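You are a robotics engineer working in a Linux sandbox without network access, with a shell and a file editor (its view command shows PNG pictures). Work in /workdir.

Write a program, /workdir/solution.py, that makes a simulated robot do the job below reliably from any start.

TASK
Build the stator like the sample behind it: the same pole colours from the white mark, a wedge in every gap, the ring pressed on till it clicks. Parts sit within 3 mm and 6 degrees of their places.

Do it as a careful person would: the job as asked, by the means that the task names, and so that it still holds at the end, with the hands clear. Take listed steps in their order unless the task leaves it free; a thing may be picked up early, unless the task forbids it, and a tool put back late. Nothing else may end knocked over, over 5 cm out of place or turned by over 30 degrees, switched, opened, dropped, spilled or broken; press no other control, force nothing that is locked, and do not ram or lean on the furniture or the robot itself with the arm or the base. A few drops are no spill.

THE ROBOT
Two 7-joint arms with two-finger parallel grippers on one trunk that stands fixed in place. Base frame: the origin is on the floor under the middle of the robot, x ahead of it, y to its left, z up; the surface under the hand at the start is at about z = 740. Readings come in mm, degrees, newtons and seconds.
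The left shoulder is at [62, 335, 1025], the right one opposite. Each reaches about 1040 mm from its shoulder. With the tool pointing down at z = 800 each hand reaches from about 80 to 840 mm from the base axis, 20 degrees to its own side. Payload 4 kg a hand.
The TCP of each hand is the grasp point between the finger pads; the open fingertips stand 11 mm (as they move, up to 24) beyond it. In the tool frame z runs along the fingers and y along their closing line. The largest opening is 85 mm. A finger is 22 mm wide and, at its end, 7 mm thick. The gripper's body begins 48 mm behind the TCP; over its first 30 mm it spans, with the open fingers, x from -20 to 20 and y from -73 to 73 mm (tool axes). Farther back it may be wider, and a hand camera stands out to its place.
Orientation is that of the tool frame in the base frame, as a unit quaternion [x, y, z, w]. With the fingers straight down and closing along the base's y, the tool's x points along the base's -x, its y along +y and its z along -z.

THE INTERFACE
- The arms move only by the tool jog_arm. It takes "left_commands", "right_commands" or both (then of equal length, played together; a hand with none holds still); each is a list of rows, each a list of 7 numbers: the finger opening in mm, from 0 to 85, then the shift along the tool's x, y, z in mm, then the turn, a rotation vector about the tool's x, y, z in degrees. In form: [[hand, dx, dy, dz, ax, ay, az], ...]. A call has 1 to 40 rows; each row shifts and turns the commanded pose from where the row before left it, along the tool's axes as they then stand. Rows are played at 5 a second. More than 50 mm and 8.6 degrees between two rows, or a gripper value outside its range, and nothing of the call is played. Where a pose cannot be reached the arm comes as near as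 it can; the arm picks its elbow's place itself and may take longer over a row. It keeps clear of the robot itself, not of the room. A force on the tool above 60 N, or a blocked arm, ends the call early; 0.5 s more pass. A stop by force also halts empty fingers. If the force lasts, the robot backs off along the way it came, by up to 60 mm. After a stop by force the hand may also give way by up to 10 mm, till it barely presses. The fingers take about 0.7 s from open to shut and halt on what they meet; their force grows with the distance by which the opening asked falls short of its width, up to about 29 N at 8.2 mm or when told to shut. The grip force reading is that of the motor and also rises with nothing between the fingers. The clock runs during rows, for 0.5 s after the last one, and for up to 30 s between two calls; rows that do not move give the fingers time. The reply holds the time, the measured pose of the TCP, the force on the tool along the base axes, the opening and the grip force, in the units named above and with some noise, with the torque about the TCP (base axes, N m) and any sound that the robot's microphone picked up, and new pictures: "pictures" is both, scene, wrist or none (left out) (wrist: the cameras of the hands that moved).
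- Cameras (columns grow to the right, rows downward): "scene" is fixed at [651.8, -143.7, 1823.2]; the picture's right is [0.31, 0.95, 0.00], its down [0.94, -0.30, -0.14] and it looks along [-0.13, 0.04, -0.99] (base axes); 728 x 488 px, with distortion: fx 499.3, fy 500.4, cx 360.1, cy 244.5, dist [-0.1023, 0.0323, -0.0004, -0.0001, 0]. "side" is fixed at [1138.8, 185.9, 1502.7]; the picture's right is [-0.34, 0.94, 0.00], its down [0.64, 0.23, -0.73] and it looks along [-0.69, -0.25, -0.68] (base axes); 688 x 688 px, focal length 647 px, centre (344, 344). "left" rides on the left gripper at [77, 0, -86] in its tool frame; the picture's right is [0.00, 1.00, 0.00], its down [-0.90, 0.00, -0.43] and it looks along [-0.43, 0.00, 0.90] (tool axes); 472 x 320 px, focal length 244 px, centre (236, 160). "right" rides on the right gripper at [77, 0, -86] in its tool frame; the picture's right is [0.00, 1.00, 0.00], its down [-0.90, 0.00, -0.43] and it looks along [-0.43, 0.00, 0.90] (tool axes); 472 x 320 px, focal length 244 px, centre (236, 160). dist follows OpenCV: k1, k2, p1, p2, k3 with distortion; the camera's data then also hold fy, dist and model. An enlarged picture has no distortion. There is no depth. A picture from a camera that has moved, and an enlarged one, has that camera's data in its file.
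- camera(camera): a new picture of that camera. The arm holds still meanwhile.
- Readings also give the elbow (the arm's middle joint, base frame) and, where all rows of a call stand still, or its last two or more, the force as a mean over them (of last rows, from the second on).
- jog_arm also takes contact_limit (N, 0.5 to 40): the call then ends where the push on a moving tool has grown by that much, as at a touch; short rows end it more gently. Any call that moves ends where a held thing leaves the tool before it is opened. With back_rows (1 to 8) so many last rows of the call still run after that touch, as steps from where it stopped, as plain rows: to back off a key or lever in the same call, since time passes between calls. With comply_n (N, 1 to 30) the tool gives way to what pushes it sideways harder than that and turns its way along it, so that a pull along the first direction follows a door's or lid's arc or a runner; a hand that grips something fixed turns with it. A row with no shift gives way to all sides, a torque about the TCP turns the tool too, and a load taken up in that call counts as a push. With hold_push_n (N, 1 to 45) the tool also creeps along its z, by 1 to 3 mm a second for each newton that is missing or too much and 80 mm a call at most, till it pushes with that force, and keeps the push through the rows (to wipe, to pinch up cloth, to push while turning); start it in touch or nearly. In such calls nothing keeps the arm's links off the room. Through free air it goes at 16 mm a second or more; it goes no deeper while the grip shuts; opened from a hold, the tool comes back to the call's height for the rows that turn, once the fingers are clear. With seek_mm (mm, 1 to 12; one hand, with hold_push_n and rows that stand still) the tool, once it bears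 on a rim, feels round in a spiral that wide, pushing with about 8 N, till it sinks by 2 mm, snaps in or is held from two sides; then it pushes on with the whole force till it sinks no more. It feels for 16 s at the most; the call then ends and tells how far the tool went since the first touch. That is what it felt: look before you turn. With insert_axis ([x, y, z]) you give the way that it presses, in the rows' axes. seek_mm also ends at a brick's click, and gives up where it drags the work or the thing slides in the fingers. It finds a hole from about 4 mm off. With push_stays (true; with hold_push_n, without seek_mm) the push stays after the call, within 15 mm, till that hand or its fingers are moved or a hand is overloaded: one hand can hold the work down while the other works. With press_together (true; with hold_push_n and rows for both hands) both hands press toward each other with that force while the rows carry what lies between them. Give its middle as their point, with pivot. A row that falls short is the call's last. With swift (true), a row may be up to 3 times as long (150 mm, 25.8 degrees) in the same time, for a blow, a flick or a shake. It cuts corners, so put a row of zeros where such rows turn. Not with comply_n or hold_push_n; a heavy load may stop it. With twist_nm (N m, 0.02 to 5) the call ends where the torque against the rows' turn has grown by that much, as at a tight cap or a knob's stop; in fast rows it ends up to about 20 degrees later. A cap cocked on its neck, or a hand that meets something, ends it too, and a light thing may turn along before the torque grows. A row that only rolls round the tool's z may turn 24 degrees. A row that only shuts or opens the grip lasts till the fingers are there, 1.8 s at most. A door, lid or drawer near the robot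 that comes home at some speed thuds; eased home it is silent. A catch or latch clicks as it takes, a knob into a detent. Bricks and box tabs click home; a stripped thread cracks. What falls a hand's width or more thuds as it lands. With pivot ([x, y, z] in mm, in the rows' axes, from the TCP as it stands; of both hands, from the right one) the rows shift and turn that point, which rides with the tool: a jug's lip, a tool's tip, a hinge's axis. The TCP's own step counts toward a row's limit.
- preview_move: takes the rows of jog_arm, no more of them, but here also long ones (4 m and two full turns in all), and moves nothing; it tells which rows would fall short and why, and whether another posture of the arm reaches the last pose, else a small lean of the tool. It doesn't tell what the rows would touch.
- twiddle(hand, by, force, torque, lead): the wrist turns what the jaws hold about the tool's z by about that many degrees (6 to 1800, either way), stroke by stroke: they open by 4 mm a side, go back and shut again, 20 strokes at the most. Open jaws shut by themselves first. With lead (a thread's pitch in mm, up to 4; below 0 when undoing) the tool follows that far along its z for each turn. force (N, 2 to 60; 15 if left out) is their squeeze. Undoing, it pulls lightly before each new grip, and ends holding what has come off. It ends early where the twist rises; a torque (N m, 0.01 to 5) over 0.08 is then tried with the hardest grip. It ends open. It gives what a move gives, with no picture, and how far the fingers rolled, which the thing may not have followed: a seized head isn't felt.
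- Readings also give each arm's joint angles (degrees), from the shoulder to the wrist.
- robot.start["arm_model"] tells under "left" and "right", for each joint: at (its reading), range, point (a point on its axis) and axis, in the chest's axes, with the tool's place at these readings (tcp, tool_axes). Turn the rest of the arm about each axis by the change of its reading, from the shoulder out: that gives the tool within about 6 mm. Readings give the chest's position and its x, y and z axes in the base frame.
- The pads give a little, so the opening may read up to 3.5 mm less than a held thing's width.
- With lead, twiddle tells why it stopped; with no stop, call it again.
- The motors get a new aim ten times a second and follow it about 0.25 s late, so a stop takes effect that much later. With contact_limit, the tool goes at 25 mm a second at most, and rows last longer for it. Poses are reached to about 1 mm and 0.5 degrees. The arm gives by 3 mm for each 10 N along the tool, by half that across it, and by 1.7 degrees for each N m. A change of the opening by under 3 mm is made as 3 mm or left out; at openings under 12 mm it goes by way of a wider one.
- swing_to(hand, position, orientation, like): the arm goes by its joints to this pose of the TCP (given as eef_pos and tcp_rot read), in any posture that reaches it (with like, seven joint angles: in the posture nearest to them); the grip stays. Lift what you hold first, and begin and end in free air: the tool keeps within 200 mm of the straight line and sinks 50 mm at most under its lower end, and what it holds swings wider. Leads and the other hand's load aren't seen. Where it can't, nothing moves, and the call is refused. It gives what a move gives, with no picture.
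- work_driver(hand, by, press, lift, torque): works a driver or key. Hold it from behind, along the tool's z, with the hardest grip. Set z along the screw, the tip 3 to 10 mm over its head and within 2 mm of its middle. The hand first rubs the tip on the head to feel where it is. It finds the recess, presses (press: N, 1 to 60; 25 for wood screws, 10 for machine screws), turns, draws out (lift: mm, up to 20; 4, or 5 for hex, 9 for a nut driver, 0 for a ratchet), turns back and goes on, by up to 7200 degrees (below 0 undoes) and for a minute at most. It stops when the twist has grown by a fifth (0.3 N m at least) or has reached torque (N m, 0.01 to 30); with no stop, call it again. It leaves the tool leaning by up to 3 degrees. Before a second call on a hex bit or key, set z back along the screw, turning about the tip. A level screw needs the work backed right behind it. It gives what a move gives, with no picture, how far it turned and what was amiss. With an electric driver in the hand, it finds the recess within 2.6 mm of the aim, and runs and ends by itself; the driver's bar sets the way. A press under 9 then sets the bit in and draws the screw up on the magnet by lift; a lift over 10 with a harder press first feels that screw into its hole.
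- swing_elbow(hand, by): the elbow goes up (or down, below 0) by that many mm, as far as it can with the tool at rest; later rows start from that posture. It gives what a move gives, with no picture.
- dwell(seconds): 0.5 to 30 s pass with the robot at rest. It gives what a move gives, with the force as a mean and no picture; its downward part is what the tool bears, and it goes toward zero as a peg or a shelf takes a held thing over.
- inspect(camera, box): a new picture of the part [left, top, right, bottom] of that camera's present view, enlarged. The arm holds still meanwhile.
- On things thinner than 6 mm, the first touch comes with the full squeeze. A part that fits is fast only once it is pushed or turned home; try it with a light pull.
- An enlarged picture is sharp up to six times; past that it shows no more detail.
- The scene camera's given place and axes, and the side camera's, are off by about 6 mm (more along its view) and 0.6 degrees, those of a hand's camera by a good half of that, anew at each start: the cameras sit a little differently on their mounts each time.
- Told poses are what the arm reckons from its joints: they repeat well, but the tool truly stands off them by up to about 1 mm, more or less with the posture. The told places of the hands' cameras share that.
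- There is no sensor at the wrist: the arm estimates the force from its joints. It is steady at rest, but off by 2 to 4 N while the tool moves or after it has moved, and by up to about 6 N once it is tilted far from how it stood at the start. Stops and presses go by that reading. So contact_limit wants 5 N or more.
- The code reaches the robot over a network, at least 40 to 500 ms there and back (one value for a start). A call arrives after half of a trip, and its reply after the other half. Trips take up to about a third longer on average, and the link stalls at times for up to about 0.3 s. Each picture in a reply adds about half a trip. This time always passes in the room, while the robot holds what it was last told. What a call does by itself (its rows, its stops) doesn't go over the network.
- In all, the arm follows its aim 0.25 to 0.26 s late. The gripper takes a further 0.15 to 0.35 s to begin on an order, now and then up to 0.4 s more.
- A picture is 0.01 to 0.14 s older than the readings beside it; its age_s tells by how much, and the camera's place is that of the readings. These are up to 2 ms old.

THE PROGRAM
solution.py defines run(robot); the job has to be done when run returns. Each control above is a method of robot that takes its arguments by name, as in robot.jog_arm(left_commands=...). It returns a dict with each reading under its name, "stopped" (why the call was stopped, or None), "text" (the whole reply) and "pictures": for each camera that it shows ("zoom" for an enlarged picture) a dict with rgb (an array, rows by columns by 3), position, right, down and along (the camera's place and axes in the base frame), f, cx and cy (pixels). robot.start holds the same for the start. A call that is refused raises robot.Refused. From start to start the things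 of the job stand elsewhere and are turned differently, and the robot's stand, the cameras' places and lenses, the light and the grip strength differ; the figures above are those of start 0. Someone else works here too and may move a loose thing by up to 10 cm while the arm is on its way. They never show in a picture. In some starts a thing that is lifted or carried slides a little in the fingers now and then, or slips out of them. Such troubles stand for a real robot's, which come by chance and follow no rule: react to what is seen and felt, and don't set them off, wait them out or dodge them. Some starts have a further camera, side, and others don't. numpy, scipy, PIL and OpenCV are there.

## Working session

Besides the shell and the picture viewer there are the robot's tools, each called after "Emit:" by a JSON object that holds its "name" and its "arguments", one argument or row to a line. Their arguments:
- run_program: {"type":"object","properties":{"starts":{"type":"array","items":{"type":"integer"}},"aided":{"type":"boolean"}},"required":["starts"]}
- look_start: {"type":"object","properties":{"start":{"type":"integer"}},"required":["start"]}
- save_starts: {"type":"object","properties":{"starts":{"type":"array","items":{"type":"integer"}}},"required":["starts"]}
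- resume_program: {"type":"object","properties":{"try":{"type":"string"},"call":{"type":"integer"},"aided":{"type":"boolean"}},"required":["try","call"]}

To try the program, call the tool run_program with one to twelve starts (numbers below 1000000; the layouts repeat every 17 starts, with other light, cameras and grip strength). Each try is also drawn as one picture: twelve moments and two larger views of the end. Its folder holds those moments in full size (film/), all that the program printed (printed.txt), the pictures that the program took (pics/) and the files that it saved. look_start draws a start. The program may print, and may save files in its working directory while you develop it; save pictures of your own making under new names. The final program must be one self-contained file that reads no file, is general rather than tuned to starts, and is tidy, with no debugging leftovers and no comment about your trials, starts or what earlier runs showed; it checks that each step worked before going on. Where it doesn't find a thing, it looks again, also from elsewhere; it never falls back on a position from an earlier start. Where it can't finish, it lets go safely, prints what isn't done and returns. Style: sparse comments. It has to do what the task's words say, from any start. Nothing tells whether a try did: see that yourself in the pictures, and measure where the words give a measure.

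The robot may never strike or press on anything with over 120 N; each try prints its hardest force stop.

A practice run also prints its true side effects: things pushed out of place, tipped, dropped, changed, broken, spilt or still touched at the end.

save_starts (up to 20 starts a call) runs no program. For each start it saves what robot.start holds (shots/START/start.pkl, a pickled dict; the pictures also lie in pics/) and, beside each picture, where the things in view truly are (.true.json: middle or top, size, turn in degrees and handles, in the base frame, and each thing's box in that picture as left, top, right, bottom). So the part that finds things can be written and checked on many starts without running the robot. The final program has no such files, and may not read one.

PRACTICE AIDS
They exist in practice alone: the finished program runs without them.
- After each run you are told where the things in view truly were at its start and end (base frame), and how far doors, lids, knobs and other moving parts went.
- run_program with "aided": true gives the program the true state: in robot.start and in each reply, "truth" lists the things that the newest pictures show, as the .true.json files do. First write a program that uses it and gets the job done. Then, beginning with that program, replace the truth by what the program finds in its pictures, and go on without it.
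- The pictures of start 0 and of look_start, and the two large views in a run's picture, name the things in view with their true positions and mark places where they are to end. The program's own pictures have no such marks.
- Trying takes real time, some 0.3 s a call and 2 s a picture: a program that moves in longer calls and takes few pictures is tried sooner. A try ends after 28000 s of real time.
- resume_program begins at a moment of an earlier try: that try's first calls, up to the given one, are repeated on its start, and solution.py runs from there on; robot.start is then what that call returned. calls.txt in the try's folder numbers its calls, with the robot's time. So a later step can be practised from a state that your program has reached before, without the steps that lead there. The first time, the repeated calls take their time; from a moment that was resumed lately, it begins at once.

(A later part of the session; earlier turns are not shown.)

View /workdir/my/m0.png

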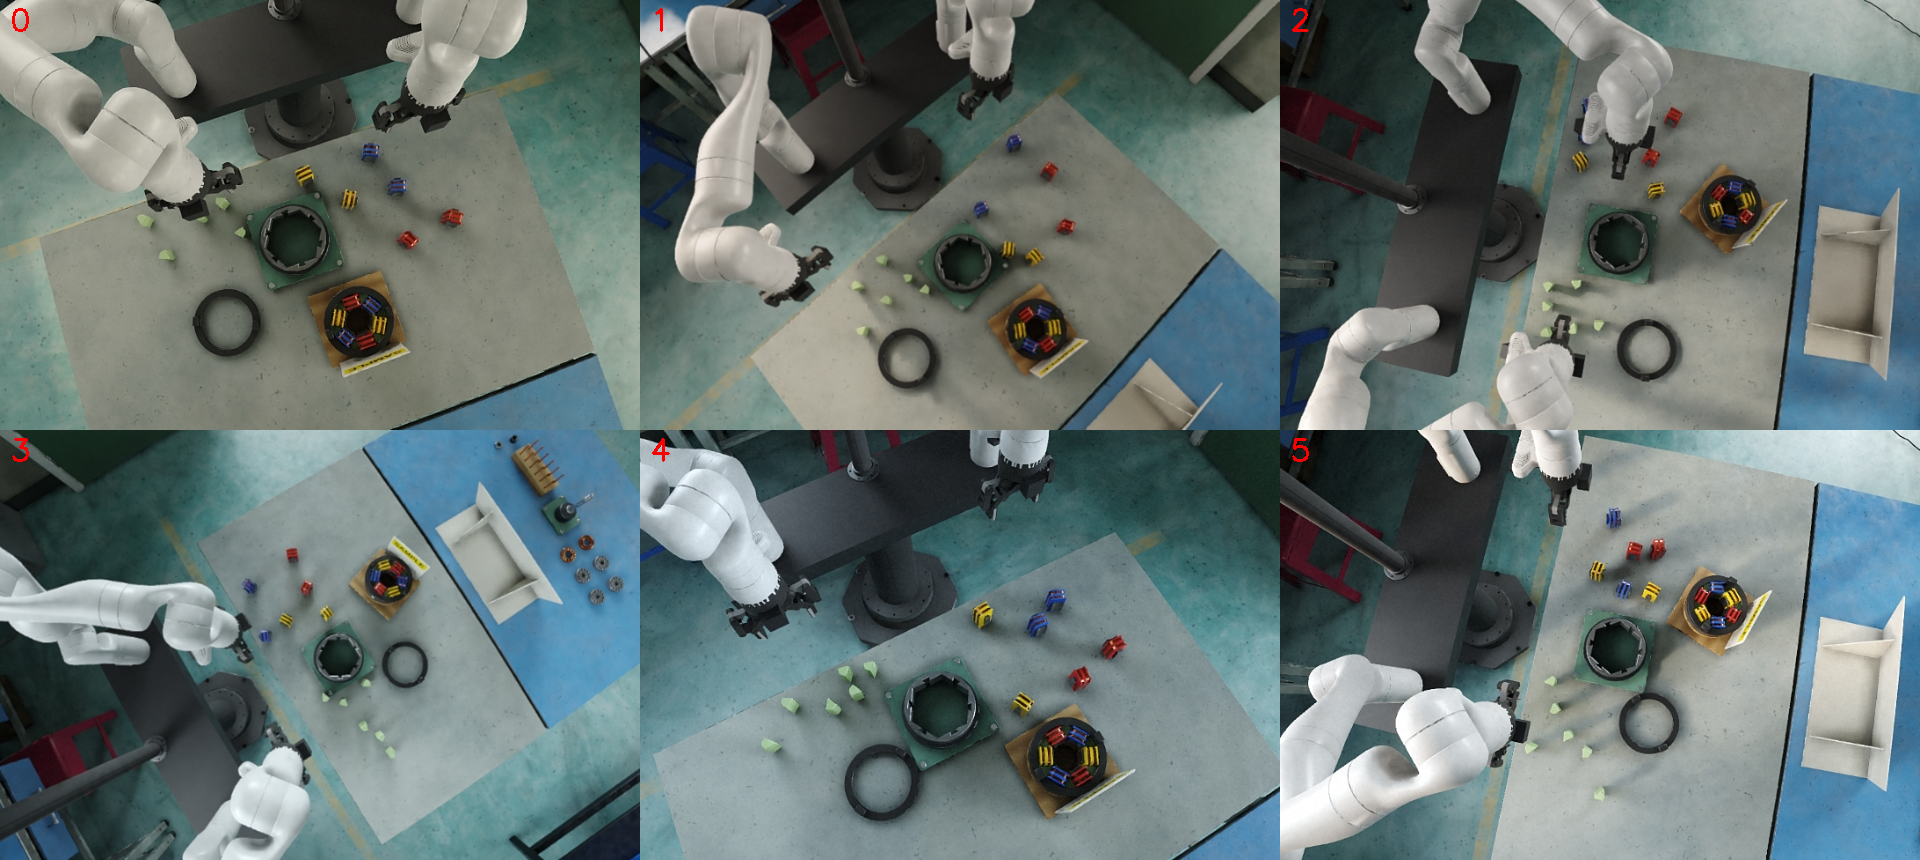

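View /workdir/my/m1.png

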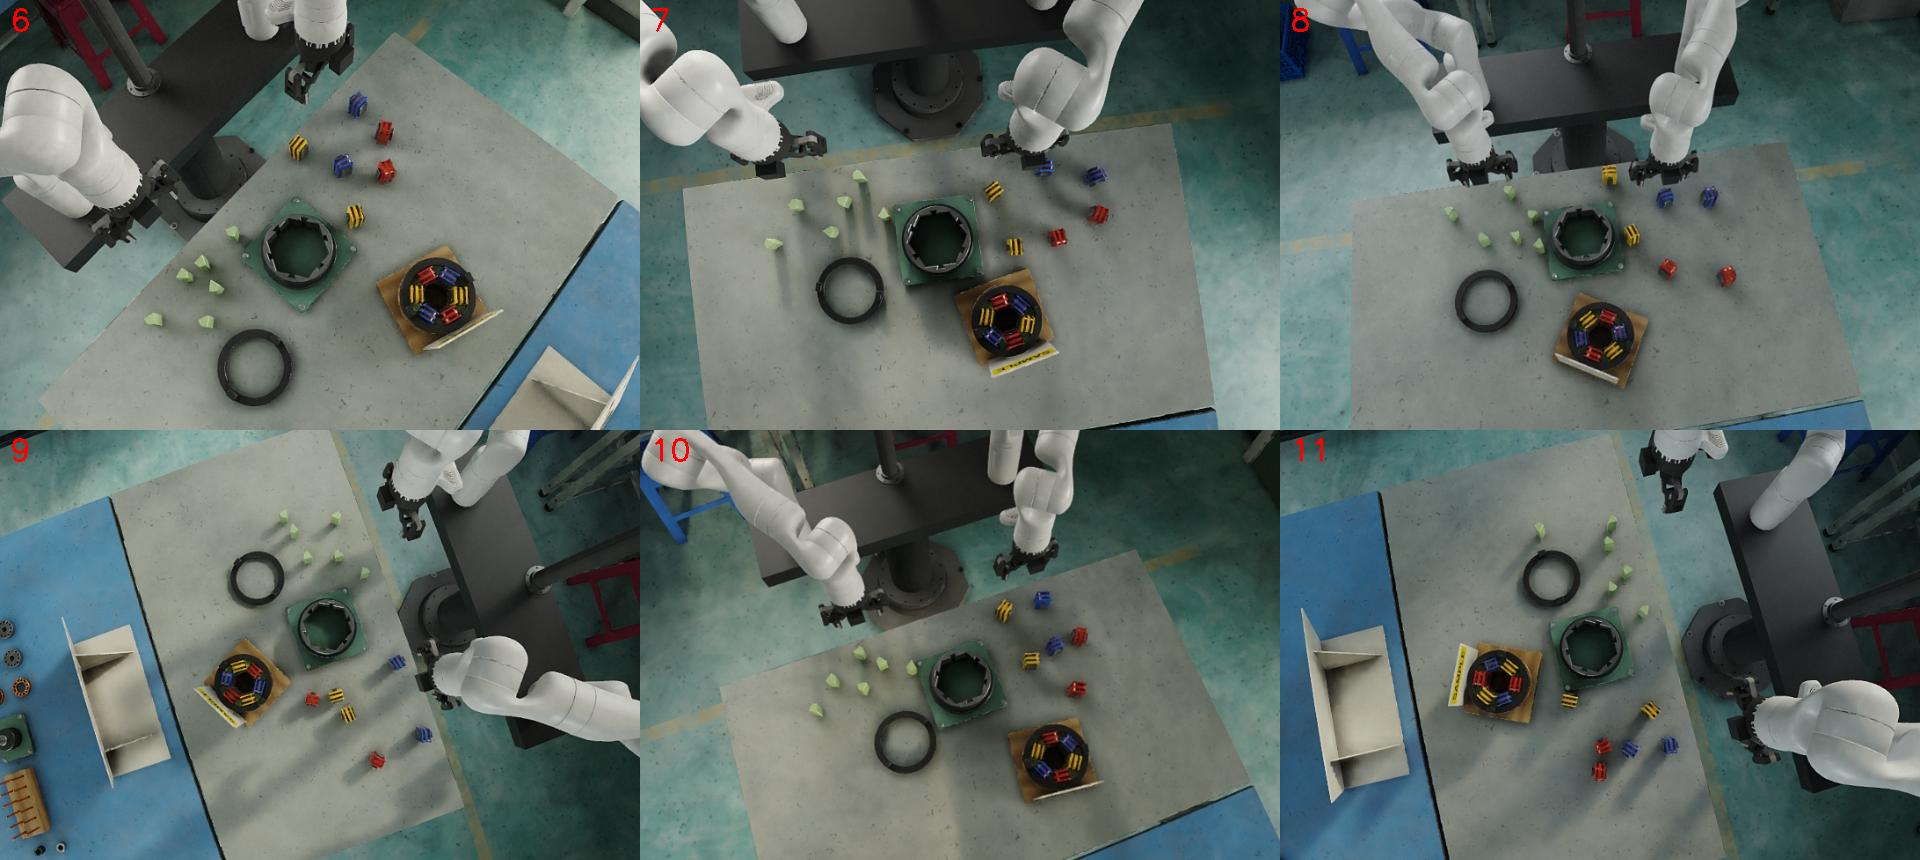

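View /workdir/my/m2.png

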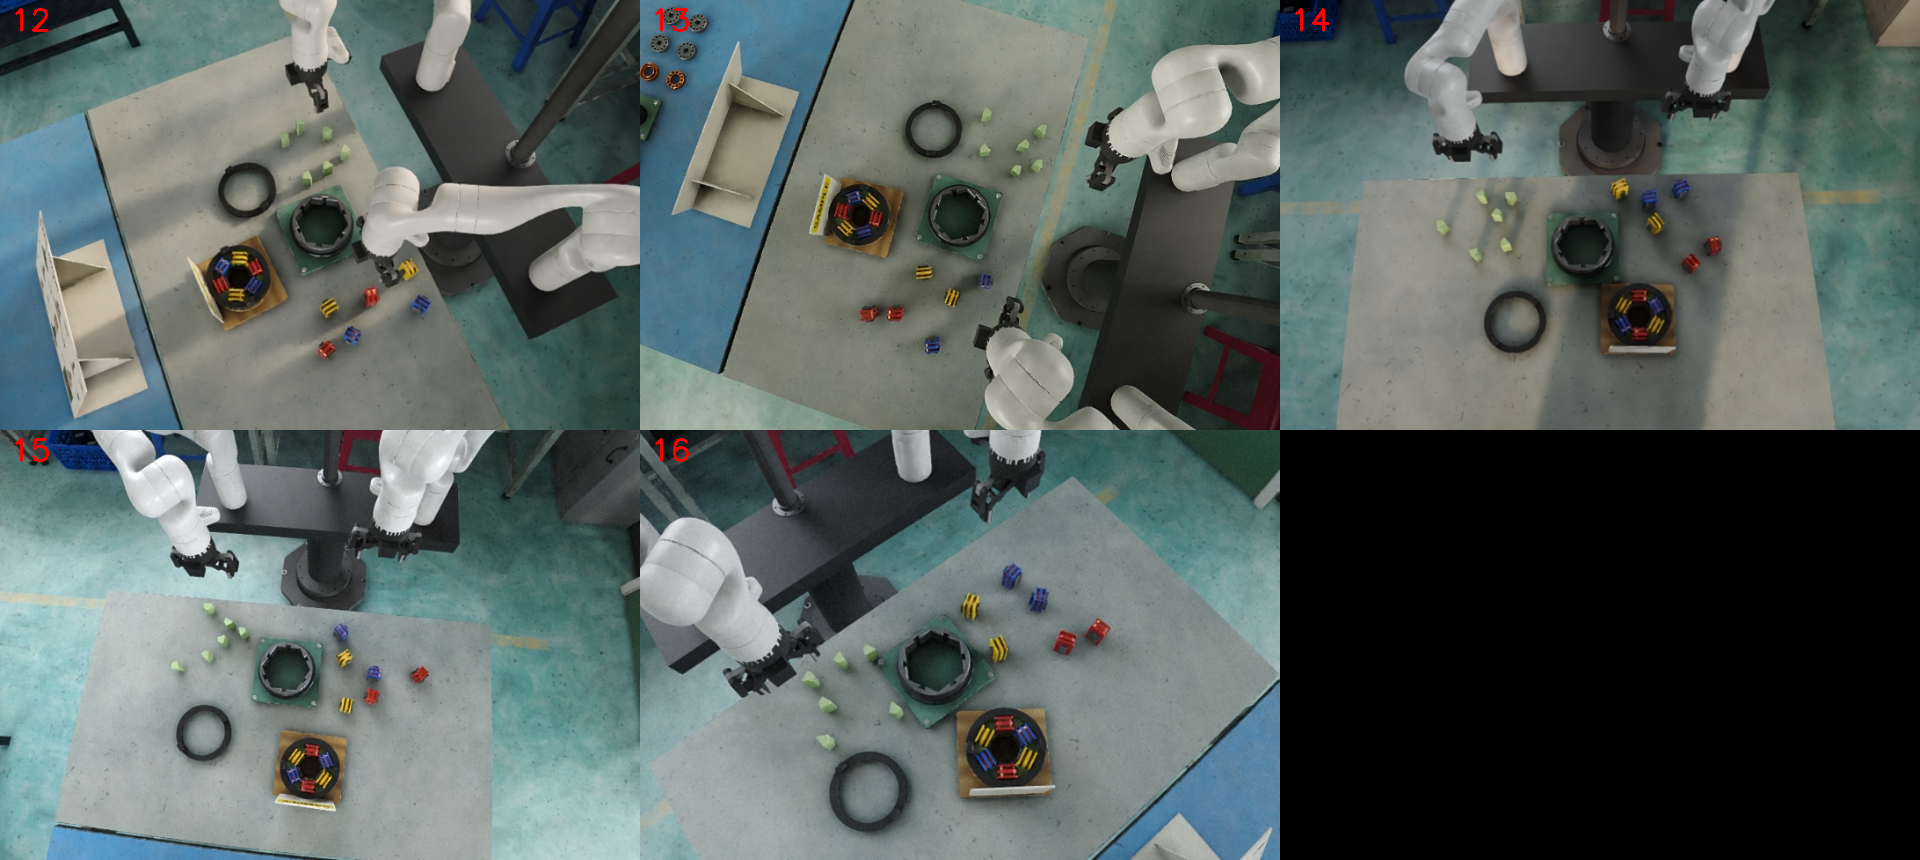

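```bash
cd /workdir; cat > my/lib0.py <<'EOF'
import numpy as np, cv2
from scipy.spatial.transform import Rotation as Rot

def down(yaw, tilt=0.0):
    """Tool straight down; yaw 0 has the camera on the -x side."""
    R = np.array([[-1,0,0],[0,1,0],[0,0,-1.]])
    return Rot.from_euler('z', yaw, degrees=True).as_matrix() @ R @ Rot.from_euler('y', tilt, degrees=True).as_matrix()

class Arm:
    def __init__(s, robot, side):
        s.r = robot; s.side = side; s.upd(robot.start); s.p = s.pos.copy(); s.R = s.rot.copy(); s.g = 85
    def upd(s, rep):
        s.rep = rep
        s.pos = np.array(rep[s.side+'_eef_pos'], float); s.rot = Rot.from_quat(rep[s.side+'_tcp_rot']).as_matrix()
    def rows(s, p, R, g, step=45, turn=8):
        p = np.array(p, float)
        rv = Rot.from_matrix(s.R.T @ R).as_rotvec()
        n = int(max(1, np.ceil(np.linalg.norm(p-s.p)/step), np.ceil(np.degrees(np.linalg.norm(rv))/turn)))
        out = []; Rc = s.R
        for i in range(n):
            out.append([g, *(Rc.T @ (p-s.p)/n), *np.degrees(rv/n)])
            Rc = Rc @ Rot.from_rotvec(rv/n).as_matrix()
        s.p = p; s.R = R; s.g = g
        return [[float(x) for x in r] for r in out]
    def go(s, p, R=None, g=None, step=45, hold=0, **kw):
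        rows = s.rows(p, s.R if R is None else R, s.g if g is None else g, step)
        rows += [[float(s.g),0,0,0,0,0,0]]*hold
        while rows:
            rep = s.r.jog_arm(**{s.side+'_commands': rows[:40]}, **kw); rows = rows[40:]
        s.upd(rep)
        return rep
EOF
cat my/lib0.py > solution.py; cat >> solution.py <<'EOF'

def run(robot):
    L = Arm(robot,'left'); R = Arm(robot,'right')
    robot.inspect(camera='side', box=[170,330,345,505])
    robot.inspect(camera='side', box=[130,460,330,660])
    robot.inspect(camera='side', box=[310,320,470,480])
    robot.inspect(camera='side', box=[20,270,240,490])
    robot.inspect(camera='scene', box=[270,205,400,335])
    robot.inspect(camera='scene', box=[345,300,475,430])
    # housing at about (545,-165)
    rep = R.go([545,-165,900], down(0), pictures='wrist'); print(rep['text'])
    robot.inspect(camera='right', box=[130,40,342,252])
    rep = R.go([600,-165,930], down(0,-25), pictures='wrist'); print(rep['text'])
    rep = R.go([600,-165,930], down(0,25), pictures='wrist'); print(rep['text'])
    rep = R.go([693,-388,880], down(0), pictures='wrist'); print(rep['text'])
    rep = R.go([496,-476,830], down(0), pictures='wrist'); print(rep['text'])
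    robot.inspect(camera='right', box=[186,100,286,220])
    rep = L.go([514,109,850], down(0), pictures='wrist'); print(rep['text'])
    robot.inspect(camera='left', box=[176,100,296,220])
    rep = L.go([720,-80,950], down(0), pictures='wrist'); print(rep['text'])
    robot.inspect(camera='left', box=[130,60,342,272])
EOF
```

```text
(no output)
```

Emit:
{"name": "run_program", "arguments": {
  "starts": [0],
  "aided": true
}}

```text
start 0: the program ran to its end; ended at 19 s after 17 calls; force stops 0; side effects: none; picture: runs/002_start0/film.png
truly, at the start (base frame, mm): red pole middle [645.0, 89.0, 773.0], turned -60.0 degrees; coil wedge middle [383.0, -382.0, 766.0], turned -93.0 degrees; yellow pole middle [415.0, -97.0, 773.0], turned -172.0 degrees; coil wedge middle [414.0, -307.0, 766.0], turned -86.0 degrees; blue pole middle [412.0, 75.0, 773.0], turned 157.0 degrees; coil wedge middle [396.0, -506.0, 766.0], turned 164.0 degrees; red pole middle [628.0, 213.0, 773.0], turned 143.0 degrees; coil wedge middle [428.0, -370.0, 766.0], turned -9.0 degrees; yellow pole middle [507.0, -13.0, 773.0], turned 60.0 degrees; coil wedge middle [500.0, -286.0, 766.0], turned 76.0 degrees; blue pole middle [514.0, 109.0, 773.0], turned 163.0 degrees; coil wedge middle [496.0, -476.0, 766.0], turned -138.0 degrees; locking ring middle [693.0, -388.0, 756.0], turned -112.0 degrees
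truly, at the end (base frame, mm): red pole middle [645.0, 89.0, 773.0], turned -60.0 degrees; coil wedge middle [383.0, -382.0, 766.0], turned -93.0 degrees; yellow pole middle [415.0, -97.0, 773.0], turned -172.0 degrees; coil wedge middle [414.0, -307.0, 766.0], turned -86.0 degrees; blue pole middle [412.0, 75.0, 773.0], turned 157.0 degrees; coil wedge middle [396.0, -506.0, 766.0], turned 164.0 degrees; red pole middle [628.0, 213.0, 773.0], turned 143.0 degrees; coil wedge middle [428.0, -370.0, 766.0], turned -9.0 degrees; yellow pole middle [507.0, -13.0, 773.0], turned 60.0 degrees; coil wedge middle [500.0, -286.0, 766.0], turned 76.0 degrees; blue pole middle [514.0, 109.0, 773.0], turned 163.0 degrees; coil wedge middle [496.0, -476.0, 766.0], turned -138.0 degrees; locking ring middle [693.0, -388.0, 756.0], turned -112.0 degrees; sample stator middle [784.0, -87.0, 815.0], turned -88.0 degrees
 0.0], [0.0001, 1.0, 0.0], [0.0, 0.0, 1.0]]
time_s: 13.6
left_eef_pos: [449.5, 94.7, 1104.2]
left_tcp_rot: [0.001, 1.0, 0.001, -0.001]
left_contact_force: [0.4, -0.3, 0.0]
left_moment: [0.12, 0.17, 0.03]
left_grip_width: 85.2
left_grip_force: 0.2
left_joint angles: [16.7, 21.3, -22.4, 71.1, 8.0, 89.2, 142.2]
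left_elbow: [205.9, 291.9, 1418.0]
right_eef_pos: [497.2, -476.5, 830.5]
right_tcp_rot: [-0.001, 1.0, 0.0, -0.001]
right_contact_force: [-0.9, -1.6, 2.3]
right_moment: [0.36, -0.2, -0.14]
right_grip_width: 85.2
right_grip_force: 0.1
right_joint angles: [-53.9, 52.8, -61.6, 99.4, 52.6, 61.9, 154.1]
right_elbow: [247.9, -603.2, 1284.0]
right joints allow a turn about the tool's z of: [360.0, -30.0]
chest position: [-0.2, 0.0, 1024.8]
chest axes: [[1.0, 0.0, 0.0], [0.0, 1.0, 0.0], [0.0, 0.0, 1.0]]
time_s: 15.7
left_eef_pos: [514.6, 109.1, 850.0]
left_tcp_rot: [0.001, 1.0, 0.001, -0.002]
left_contact_force: [0.9, -0.4, 0.3]
left_moment: [0.1, 0.21, 0.08]
left_grip_width: 85.2
left_grip_force: 0.1
left_joint angles: [14.6, 40.0, -18.2, 89.7, 14.5, 52.9, 142.4]
left_elbow: [321.2, 268.0, 1349.1]
right_eef_pos: [497.2, -475.9, 830.2]
right_tcp_rot: [-0.001, 1.0, 0.0, -0.001]
right_contact_force: [-2.2, -1.1, 4.0]
right_moment: [0.28, -0.44, -0.13]
right_grip_width: 85.2
right_grip_force: 0.1
right_joint angles: [-53.8, 52.8, -61.6, 99.4, 52.6, 61.9, 154.0]
right_elbow: [249.1, -602.8, 1284.1]
left joints allow a turn about the tool's z of: [70.0, -360.0]
chest position: [-0.3, 0.0, 1024.8]
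chest axes: [[1.0, 0.0, 0.0001], [0.0, 1.0, 0.0], [-0.0001, 0.0, 1.0]]
time_s: 19.0
left_eef_pos: [667.6, -31.9, 924.7]
left_tcp_rot: [0.001, 1.0, -0.002, 0.004]
left_contact_force: [1.3, -1.4, -0.3]
left_moment: [0.19, 0.42, 0.06]
left_grip_width: 85.2
left_grip_force: 0.0
left_joint angles: [30.4, 72.6, -15.8, 2.8, 15.6, 104.2, 148.9]
left_elbow: [409.0, 132.1, 1152.0]
left hand out of reach, approached as far as the arm can: row 6 (row 6: joint 4 at its end (1 is at the shoulder); short by 34.0 mm and 0.0 degrees)
right_eef_pos: [497.3, -475.9, 830.1]
right_tcp_rot: [-0.001, 1.0, 0.0, -0.001]
right_contact_force: [-1.9, -0.5, 2.4]
right_moment: [0.23, -0.39, -0.13]
right_grip_width: 85.2
right_grip_force: 0.0
right_joint angles: [-53.8, 52.8, -61.6, 99.4, 52.6, 61.9, 154.0]
right_elbow: [249.1, -602.8, 1284.1]
left joints allow a turn about the tool's z of: [20.0, -320.0]
chest position: [-0.2, 0.0, 1024.8]
chest axes: [[1.0, 0.0, 0.0], [0.0, 1.0, 0.0], [0.0, 0.0, 1.0]]
```

```bash
cd /workdir; ls runs/*/ runs/002_start0/pics; cat runs/002_start0/calls.txt; head -c 3000 runs/002_start0/printed.txt; python3 -c "
import cv2,glob
for f in sorted(glob.glob('runs/002_start0/pics/*.png')): print(f, cv2.imread(f).shape)"
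```

```text
runs/002_start0/:
calls.txt
film
film.png
pics
printed.txt
solution.py

runs/002_start0/pics:
000_left.json
000_left.png
000_right.json
000_right.png
000_scene.json
000_scene.png
000_side.json
000_side.png
001_zoom.json
001_zoom.png
002_zoom.json
002_zoom.png
003_zoom.json
003_zoom.png
004_zoom.json
004_zoom.png
005_zoom.json
005_zoom.png
006_zoom.json
006_zoom.png
007_right.json
007_right.png
008_zoom.json
008_zoom.png
009_right.json
009_right.png
011_right.json
011_right.png
012_right.json
012_right.png
013_right.json
013_right.png
015_zoom.json
015_zoom.png
016_left.json
016_left.png
017_zoom.json
017_zoom.png
018_left.json
018_left.png
020_zoom.json
020_zoom.png
1 0.2 s inspect
2 0.4 s inspect
3 0.7 s inspect
4 0.9 s inspect
5 1.2 s inspect
6 1.4 s inspect
7 4.3 s jog_arm
8 4.5 s inspect
9 6.8 s jog_arm
10 9.1 s jog_arm
11 11.1 s jog_arm
12 13.6 s jog_arm
13 13.8 s inspect
14 15.7 s jog_arm
15 16.0 s inspect
16 19.0 s jog_arm
17 19.3 s inspect
time_s: 4.3
left_eef_pos: [449.5, 94.6, 1104.3]
left_tcp_rot: [0.001, 1.0, 0.001, -0.001]
left_contact_force: [0.3, 0.4, 0.0]
left_moment: [-0.03, -0.04, 0.04]
left_grip_width: 85.2
left_grip_force: 0.0
left_joint angles: [16.7, 21.3, -22.4, 71.1, 8.0, 89.2, 142.2]
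left_elbow: [205.9, 291.9, 1418.0]
right_eef_pos: [545.3, -166.2, 901.0]
right_tcp_rot: [0.001, 1.0, 0.001, 0.0]
right_contact_force: [-0.2, -1.2, 1.0]
right_moment: [0.34, -0.11, -0.1]
right_grip_width: 85.2
right_grip_force: 0.1
right_joint angles: [-14.5, 52.4, -66.1, 84.1, 48.5, 75.1, 124.3]
right_elbow: [376.9, -421.0, 1285.8]
right joints allow a turn about the tool's z of: [360.0, -60.0]
chest position: [-0.2, 0.0, 1024.8]
chest axes: [[1.0, 0.0, 0.0], [0.0, 1.0, 0.0], [0.0, 0.0, 1.0]]
time_s: 6.8
left_eef_pos: [449.5, 94.6, 1104.3]
left_tcp_rot: [0.001, 1.0, 0.001, -0.001]
left_contact_force: [0.2, 0.4, 0.0]
left_moment: [0.01, -0.01, 0.04]
left_grip_width: 85.2
left_grip_force: 0.1
left_joint angles: [16.7, 21.3, -22.4, 71.1, 8.0, 89.2, 142.2]
left_elbow: [205.9, 291.9, 1418.0]
right_eef_pos: [600.6, -164.9, 929.7]
right_tcp_rot: [-0.002, 0.976, 0.0, 0.216]
right_contact_force: [-1.2, -0.9, 1.7]
right_moment: [0.26, -0.15, 0.05]
right_grip_width: 85.2
right_grip_force: 0.2
right_joint angles: [-15.2, 41.9, -61.3, 98.6, 67.0, 54.0, 108.0]
right_elbow: [325.1, -411.0, 1341.9]
right joints allow a turn about the tool's z of: [360.0, -70.0]
chest position: [-0.2, 0.0, 1024.8]
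chest axes: [[1.0, 0.0, 0.0], [0.0, 1.0, 0.0], [0.0, 0.0, 1.0]]
time_s: 9.1
left_eef_pos: [449.5, 94.7, 1104.3]
left_tcp_rot: [0.001, 1.0, 0.001, -0.001]
left_contact_force: [0.1, 0.3, 0.2]
left_moment: [0.01, 0.06, 0.11]
left_grip_width: 85.2
left_grip_force: 0.1
left_joint angles: [16.7, 21.3, -22.4, 71.1, 8.0, 89.2, 142.2]
left_elbow: [205.9, 291.9, 1418.0]
right_eef_pos: [599.7, -165.1, 930.5]
right_tcp_rot: [-0.002, 0.976, 0.001, -0.216]
right_contact_force: [1.6, -2.6, 2.3]
right_moment: [0.34, 0.01, -0.01]
right_grip_width: 85.2
right_grip_force: 0.1
right_joint angles: [4.4, 69.8, -58.7, 26.0, 41.4, 117.6, 150.2]
right_elbow: [451.9, -307.9, 1175.0]
right joints allow a turn about the tool's z of: [340.0, -20.0]
chest position: [-0.2, 0.0, 1024.8]
chest axes: [[1.0, 0.0001, 0.0], [-0.0001, 1.0, 0.0], [0.0, 0.0, 1.0]]
time_s: 11.1
left_eef_pos: [449.5, 94.7, 1104.2]
left_tcp_rot: [0.001, 1.0, 0.001, -0.001]
left_contact_force: [0.7, 0.4, 0.3]
left_moment: [0.0, 0.16, 0.05]
left_grip_width: 85.2
left_grip_force: 0.1
left_joint angles: [16.7, 21.3, -22.4, 71.1, 8.0, 89.2, 142.2]
left_elbow: [205.9, 291.9, 1418.0]
right_eef_pos: [693.3, -387.7, 880.4]
right_tcp_rot: [-0.002, 1.0, 0.002, -0.001]
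right_contact_force: [0.3, -0.2, 1.4]
right_moment: [0.14, 0.01, 0.16]
right_grip_width: 85.2
right_grip_force: 0.1
right_joint angles: [-24.1, 63.4, -57.5, 52.3, 49.1, 84.0, 162.2]
right_elbow: [397.9, -490.1, 1218.0]
right joints allow a turn about the tool's z of: [360.0, -20.0]
chest position: [-0.2, 0.0, 1024.runs/002_start0/pics/000_left.png (320, 472, 3)
runs/002_start0/pics/000_right.png (320, 472, 3)
runs/002_start0/pics/000_scene.png (488, 728, 3)
runs/002_start0/pics/000_side.png (688, 688, 3)
runs/002_start0/pics/001_zoom.png (688, 688, 3)
runs/002_start0/pics/002_zoom.png (688, 688, 3)
runs/002_start0/pics/003_zoom.png (688, 688, 3)
runs/002_start0/pics/004_zoom.png (688, 688, 3)
runs/002_start0/pics/005_zoom.png (485, 728, 3)
runs/002_start0/pics/006_zoom.png (485, 728, 3)
runs/002_start0/pics/007_right.png (320, 472, 3)
runs/002_start0/pics/008_zoom.png (320, 472, 3)
runs/002_start0/pics/009_right.png (320, 472, 3)
runs/002_start0/pics/011_right.png (320, 472, 3)
runs/002_start0/pics/012_right.png (320, 472, 3)
runs/002_start0/pics/013_right.png (320, 472, 3)
runs/002_start0/pics/015_zoom.png (320, 472, 3)
runs/002_start0/pics/016_left.png (320, 472, 3)
runs/002_start0/pics/017_zoom.png (320, 472, 3)
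runs/002_start0/pics/018_left.png (320, 472, 3)
runs/002_start0/pics/020_zoom.png (320, 472, 3)
```

```bash
cd /workdir; cat > my/mont.py <<'EOF'
import sys, cv2, numpy as np
out=sys.argv[1]; cols=int(sys.argv[2]); sc=float(sys.argv[3]); fs=sys.argv[4:]
ims=[cv2.imread(f) for f in fs]
ims=[cv2.resize(i,None,fx=sc,fy=sc,interpolation=cv2.INTER_CUBIC if sc>1 else cv2.INTER_AREA) for i in ims]
H=max(i.shape[0] for i in ims); W=max(i.shape[1] for i in ims)
rows=(len(ims)+cols-1)//cols
m=np.zeros((rows*H,cols*W,3),np.uint8)
for k,(i,f) in enumerate(zip(ims,fs)):
    cv2.putText(i,f.split('/')[-1][:-4],(4,16),0,0.5,(0,255,255),1)
    m[k//cols*H:k//cols*H+i.shape[0],k%cols*W:k%cols*W+i.shape[1]]=i
cv2.imwrite(out,m)
EOF
P=runs/002_start0/pics; python3 my/mont.py my/a.png 2 1 $P/00[1-4]_zoom.png;  python3 my/mont.py my/b.png 2 1 $P/00[56]_zoom.png; python3 my/mont.py my/c.png 3 1.3 $P/007_right.png $P/008_zoom.png $P/009_right.png $P/01[1-8]_*.png $P/020_zoom.png; cat $P/001_zoom.json $P/008_zoom.json $P/007_right.json
```

```text
{"position": [1138.8, 185.9, 1502.7], "right": [-0.3434, 0.9392, 0.0], "down": [0.6405, 0.2342, -0.7314], "along": [-0.687, -0.2512, -0.6819], "f": 2543.0, "cx": 684.1, "cy": 55.0, "age_s": 0.081}{"position": [469.0, -166.6, 985.7], "right": [0.0004, 1.0, 0.0003], "down": [0.9028, -0.0004, 0.43], "along": [0.43, 0.0, -0.9028], "f": 368.8, "cx": 236.0, "cy": 181.1, "age_s": 0.019}{"position": [469.0, -166.7, 985.7], "right": [0.0002, 1.0, 0.0003], "down": [0.9028, -0.0003, 0.43], "along": [0.43, 0.0001, -0.9028], "f": 244.3, "cx": 236.0, "cy": 160.0, "age_s": 0.022}
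```

View /workdir/my/a.png

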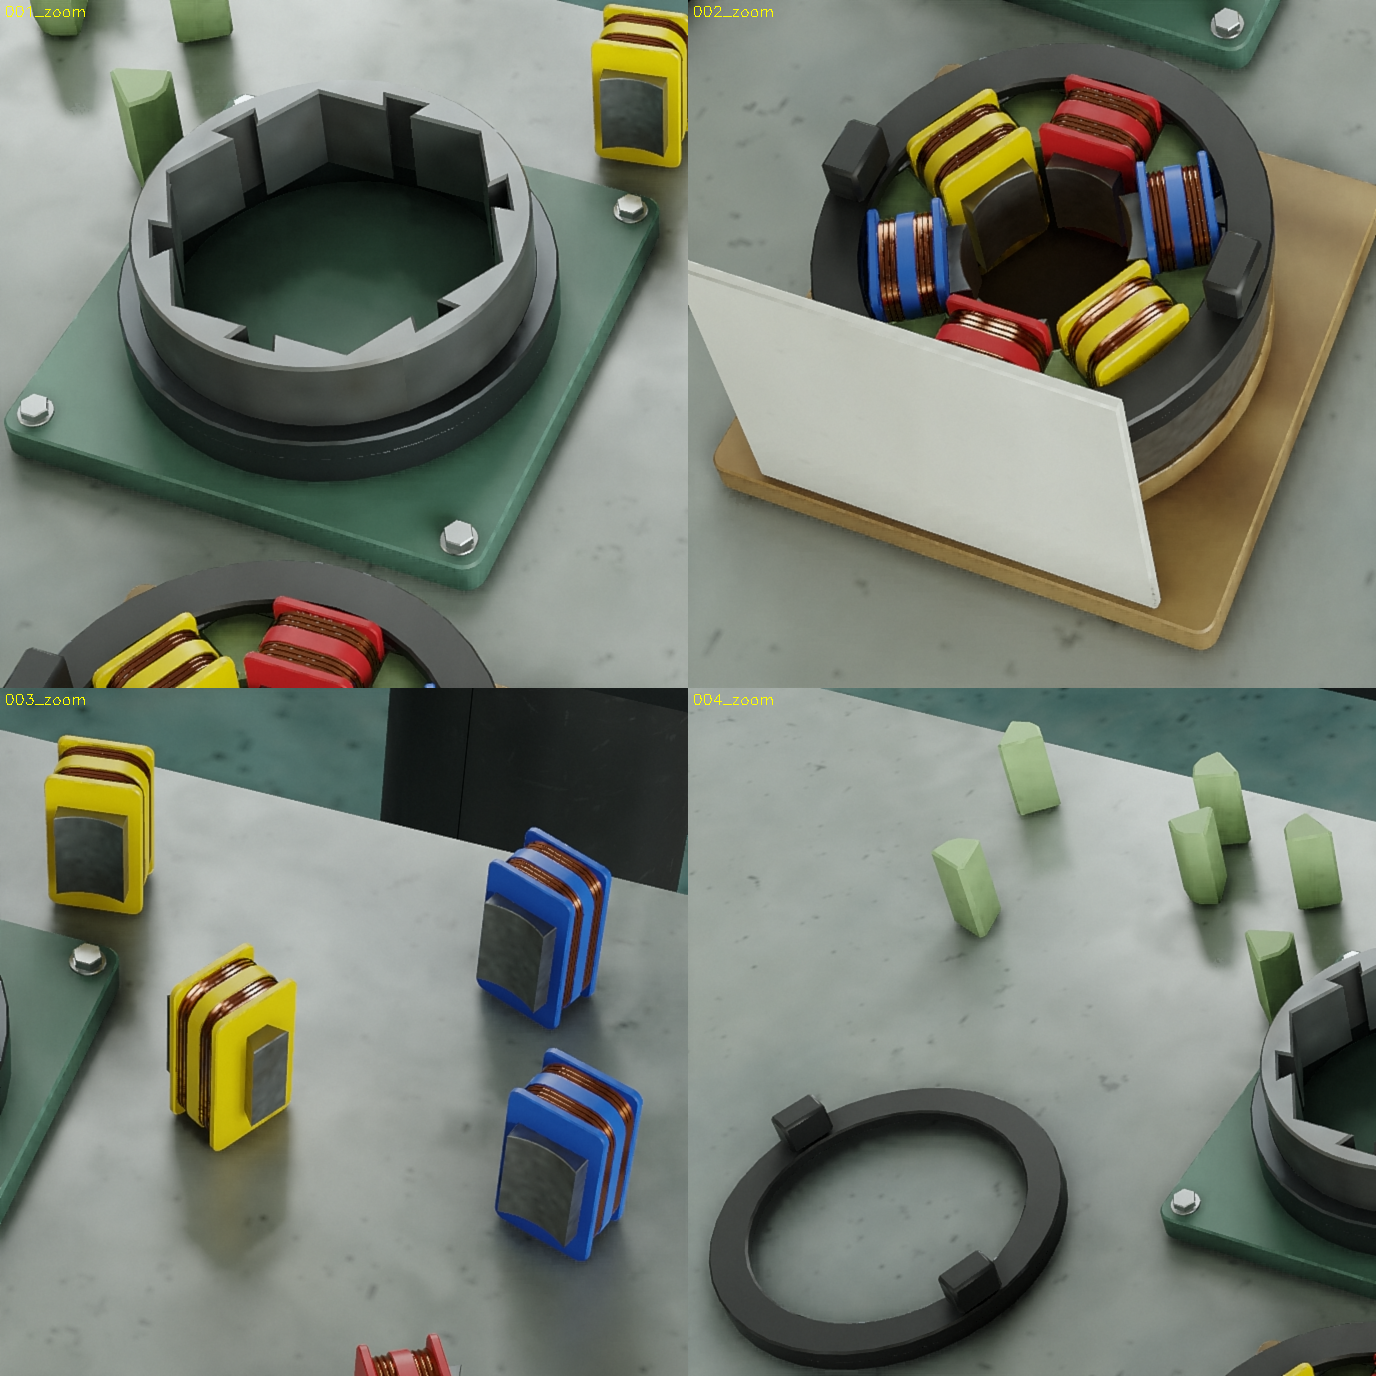

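View /workdir/my/b.png

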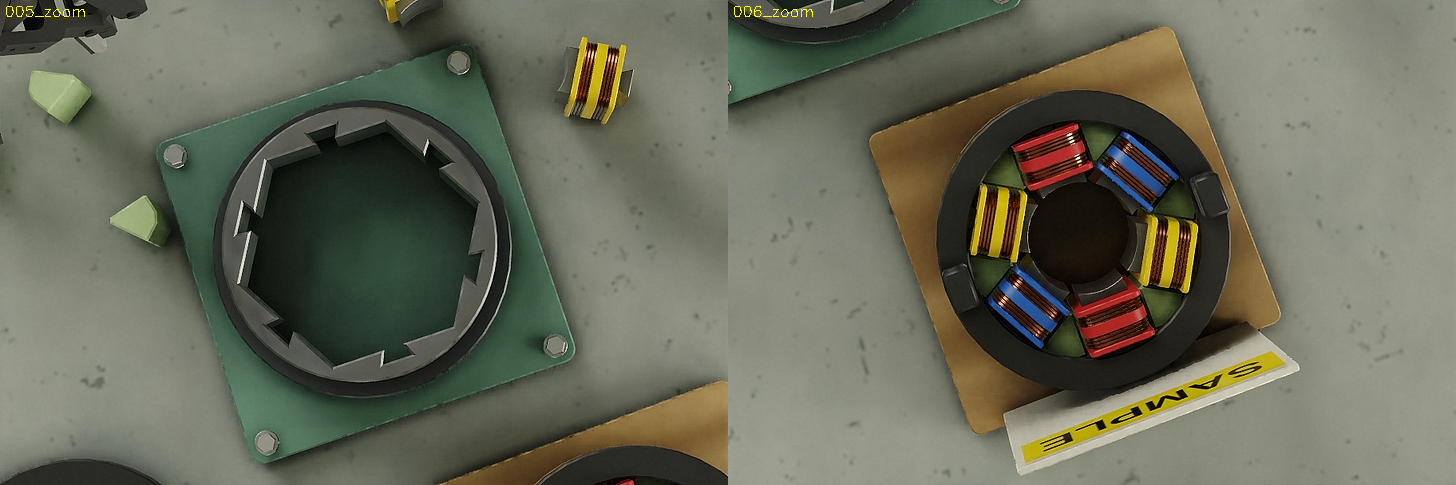

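View /workdir/my/c.png

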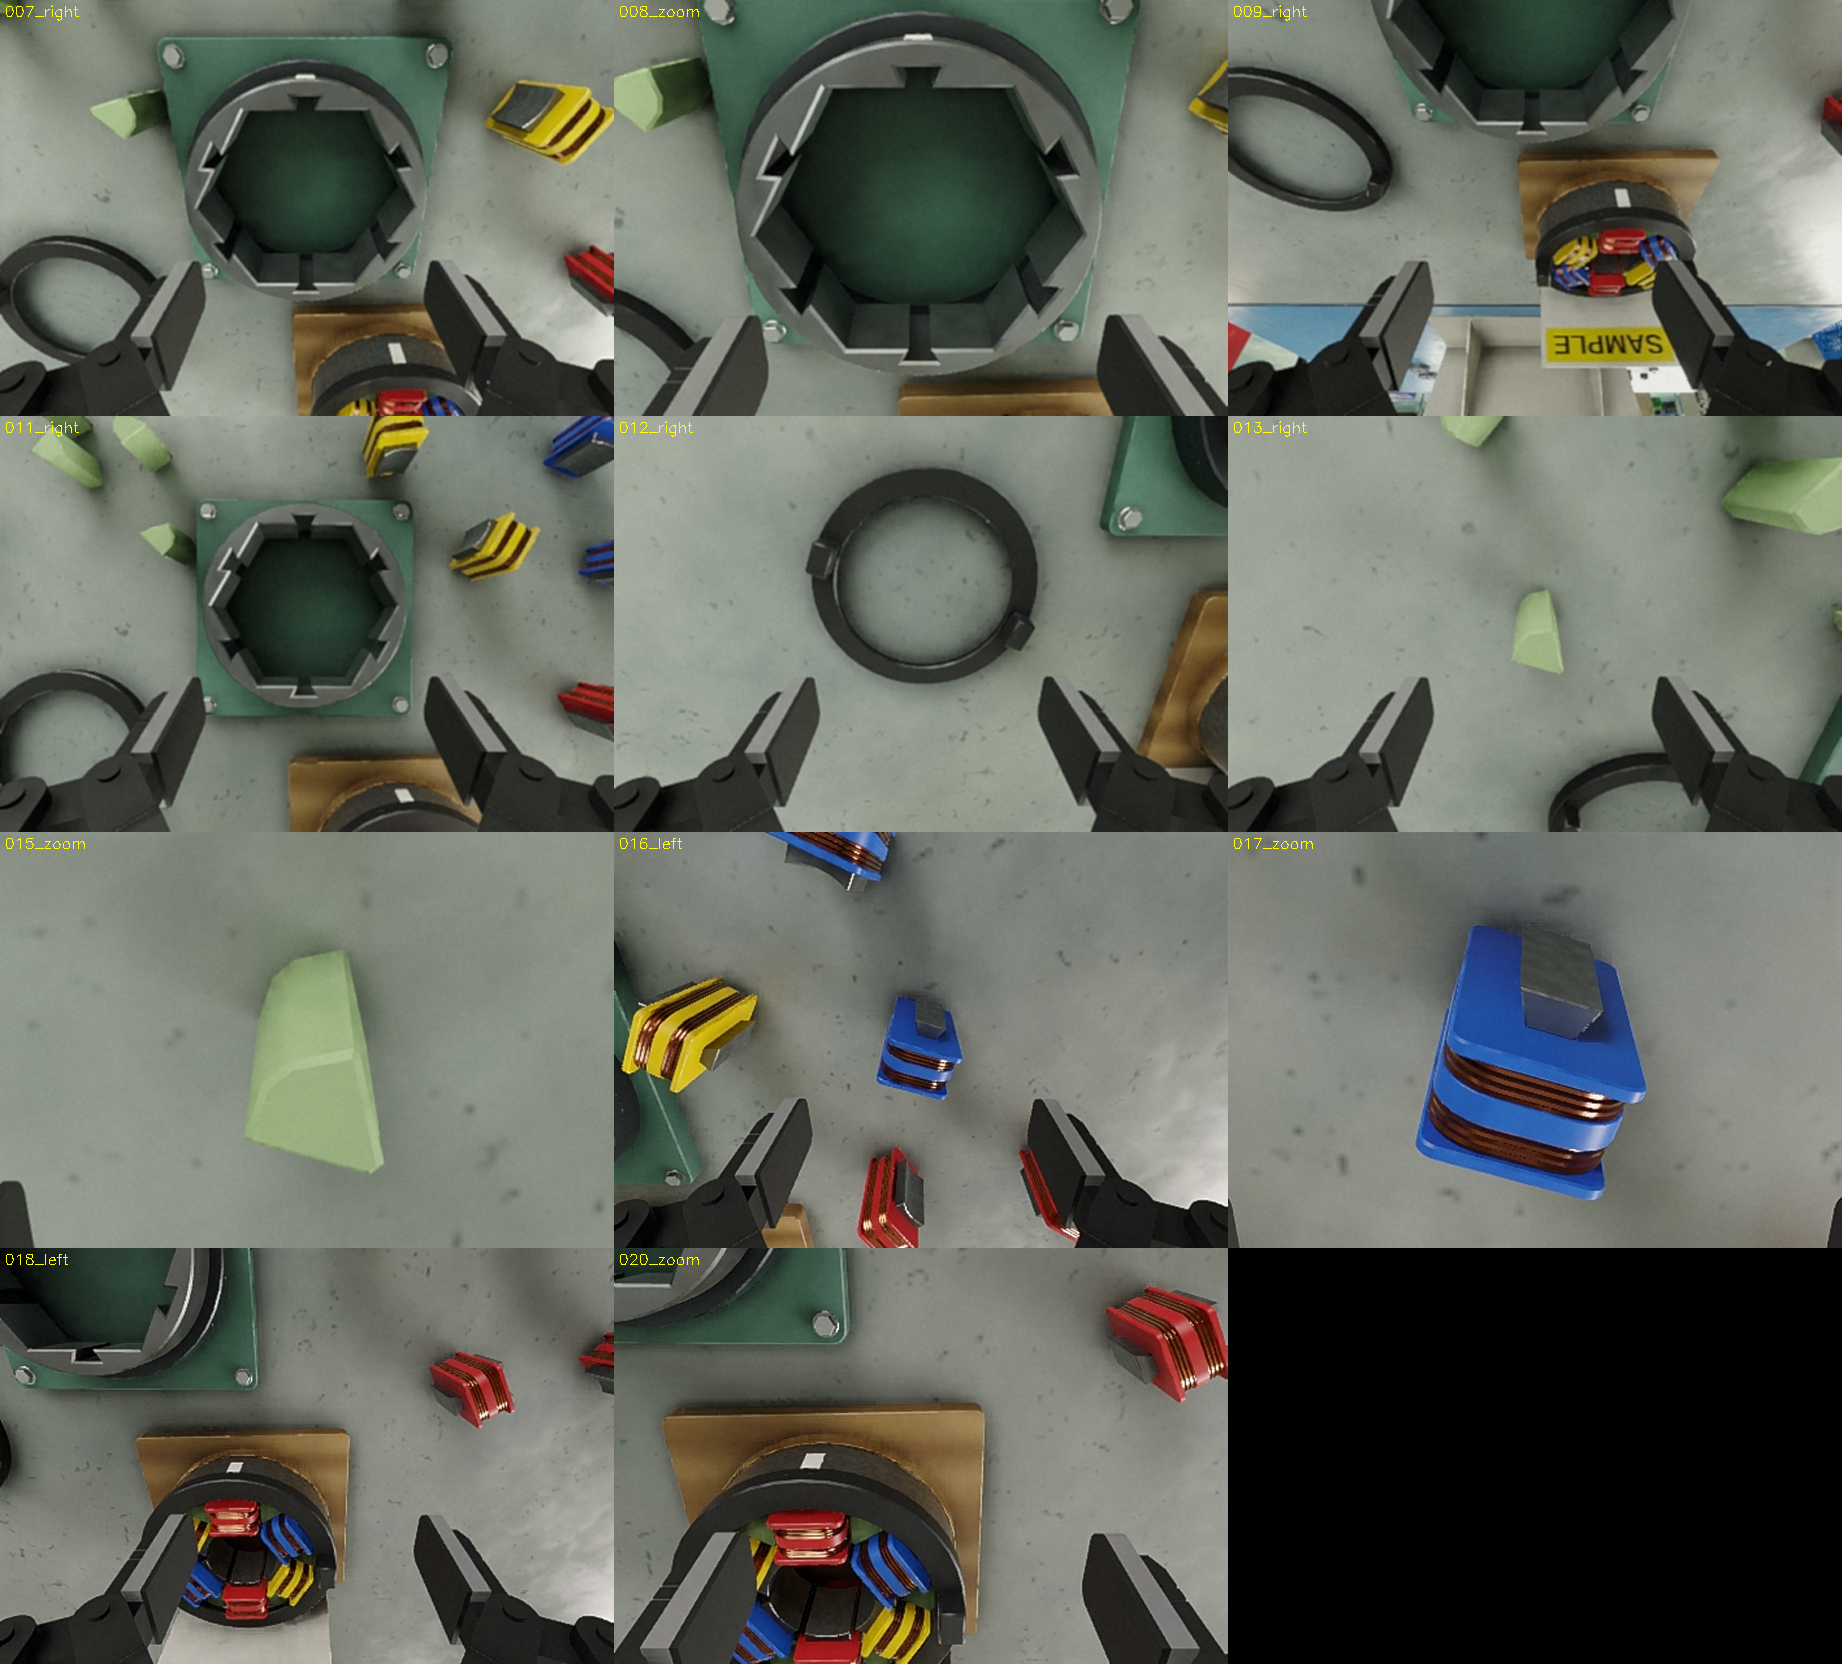

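```bash
cd /workdir; cat >> my/lib0.py <<'EOF'

CAM = np.array([77,0,-86.]); ALONG = np.array([-0.43,0,0.903])
def project(pic, P):
    d = np.asarray(P, float) - pic['position']
    z = d @ pic['along']
    return np.stack([pic['cx'] + pic['f']*(d@pic['right'])/z, pic['cy'] + pic['f']*(d@pic['down'])/z], -1)
def view(robot, A, target, yaw, tilt, dist, size):
    R = down(yaw, tilt)
    p = np.array(target,float) - R@(CAM + ALONG*dist)
    rep = A.go(p, R, hold=2)
    if 'short' in rep['text'] or rep['stopped']: print('short', target, yaw, tilt, rep['stopped'])
    h = max(244*size/dist/2, 27); w = h*472/320
    z = robot.inspect(camera=A.side, box=[int(236-w),int(160-h),int(236+w),int(160+h)])
    LOG.append(dict(side=A.side, pos=A.pos, rot=A.rot, pic=z['pictures']['zoom'], target=target, joints=rep[A.side+'_joint angles']))
LOG=[]
EOF
cat my/lib0.py > solution.py; cat >> solution.py <<'EOF'

def run(robot):
    import pickle
    L = Arm(robot,'left'); R = Arm(robot,'right')
    H=[545,-163,795]
    for yaw in (0,-60,-120,-180,-240,-300):
        view(robot,R,H,yaw,0,215,175)
    for yaw in (-240,-180,-120,-60,0):
        view(robot,R,H,yaw,20 if yaw in (-180,) else -20,230,175)
    # slot close-ups
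    view(robot,R,[485,-163,800],0,25,170,50)
    view(robot,R,[605,-163,795],0,0,180,60)
    view(robot,R,[470,-163,785],0,-35,180,70)
    view(robot,R,H,0,0,260,175)
    W=[496,-476,772]
    for yaw in (0,-60,-120,-180,-240):
        view(robot,R,W,yaw,0,200,60)
    view(robot,R,W,-180,25,190,40)
    view(robot,R,W,-90,25,190,40)
    view(robot,R,W,0,-30,200,70)
    G=[693,-388,755]
    view(robot,R,G,0,-30,260,160)
    view(robot,R,G,0,0,240,180)
    view(robot,R,G,-90,0,240,180)
    view(robot,R,G,-180,0,240,180)
    view(robot,R,[667,-453,760],-90,0,200,60)
    view(robot,R,[667,-453,760],0,-20,200,60)
    view(robot,R,[784,-87,810],0,-15,260,190)
    view(robot,R,[714,-90,800],0,-35,260,90)
    R.go([450,-350,1000],down(0))
    P=[514,109,775]
    for yaw in (0,60,120,180,240,300):
        view(robot,L,P,yaw,0,210,80)
    view(robot,L,P,250,25,200,55)
    view(robot,L,P,180,25,200,55)
    view(robot,L,P,73,-30,220,85)
    view(robot,L,P,-17,-30,220,85)
    pickle.dump(LOG,open('geo.pkl','wb'))
EOF
```

```text
(no output)
```

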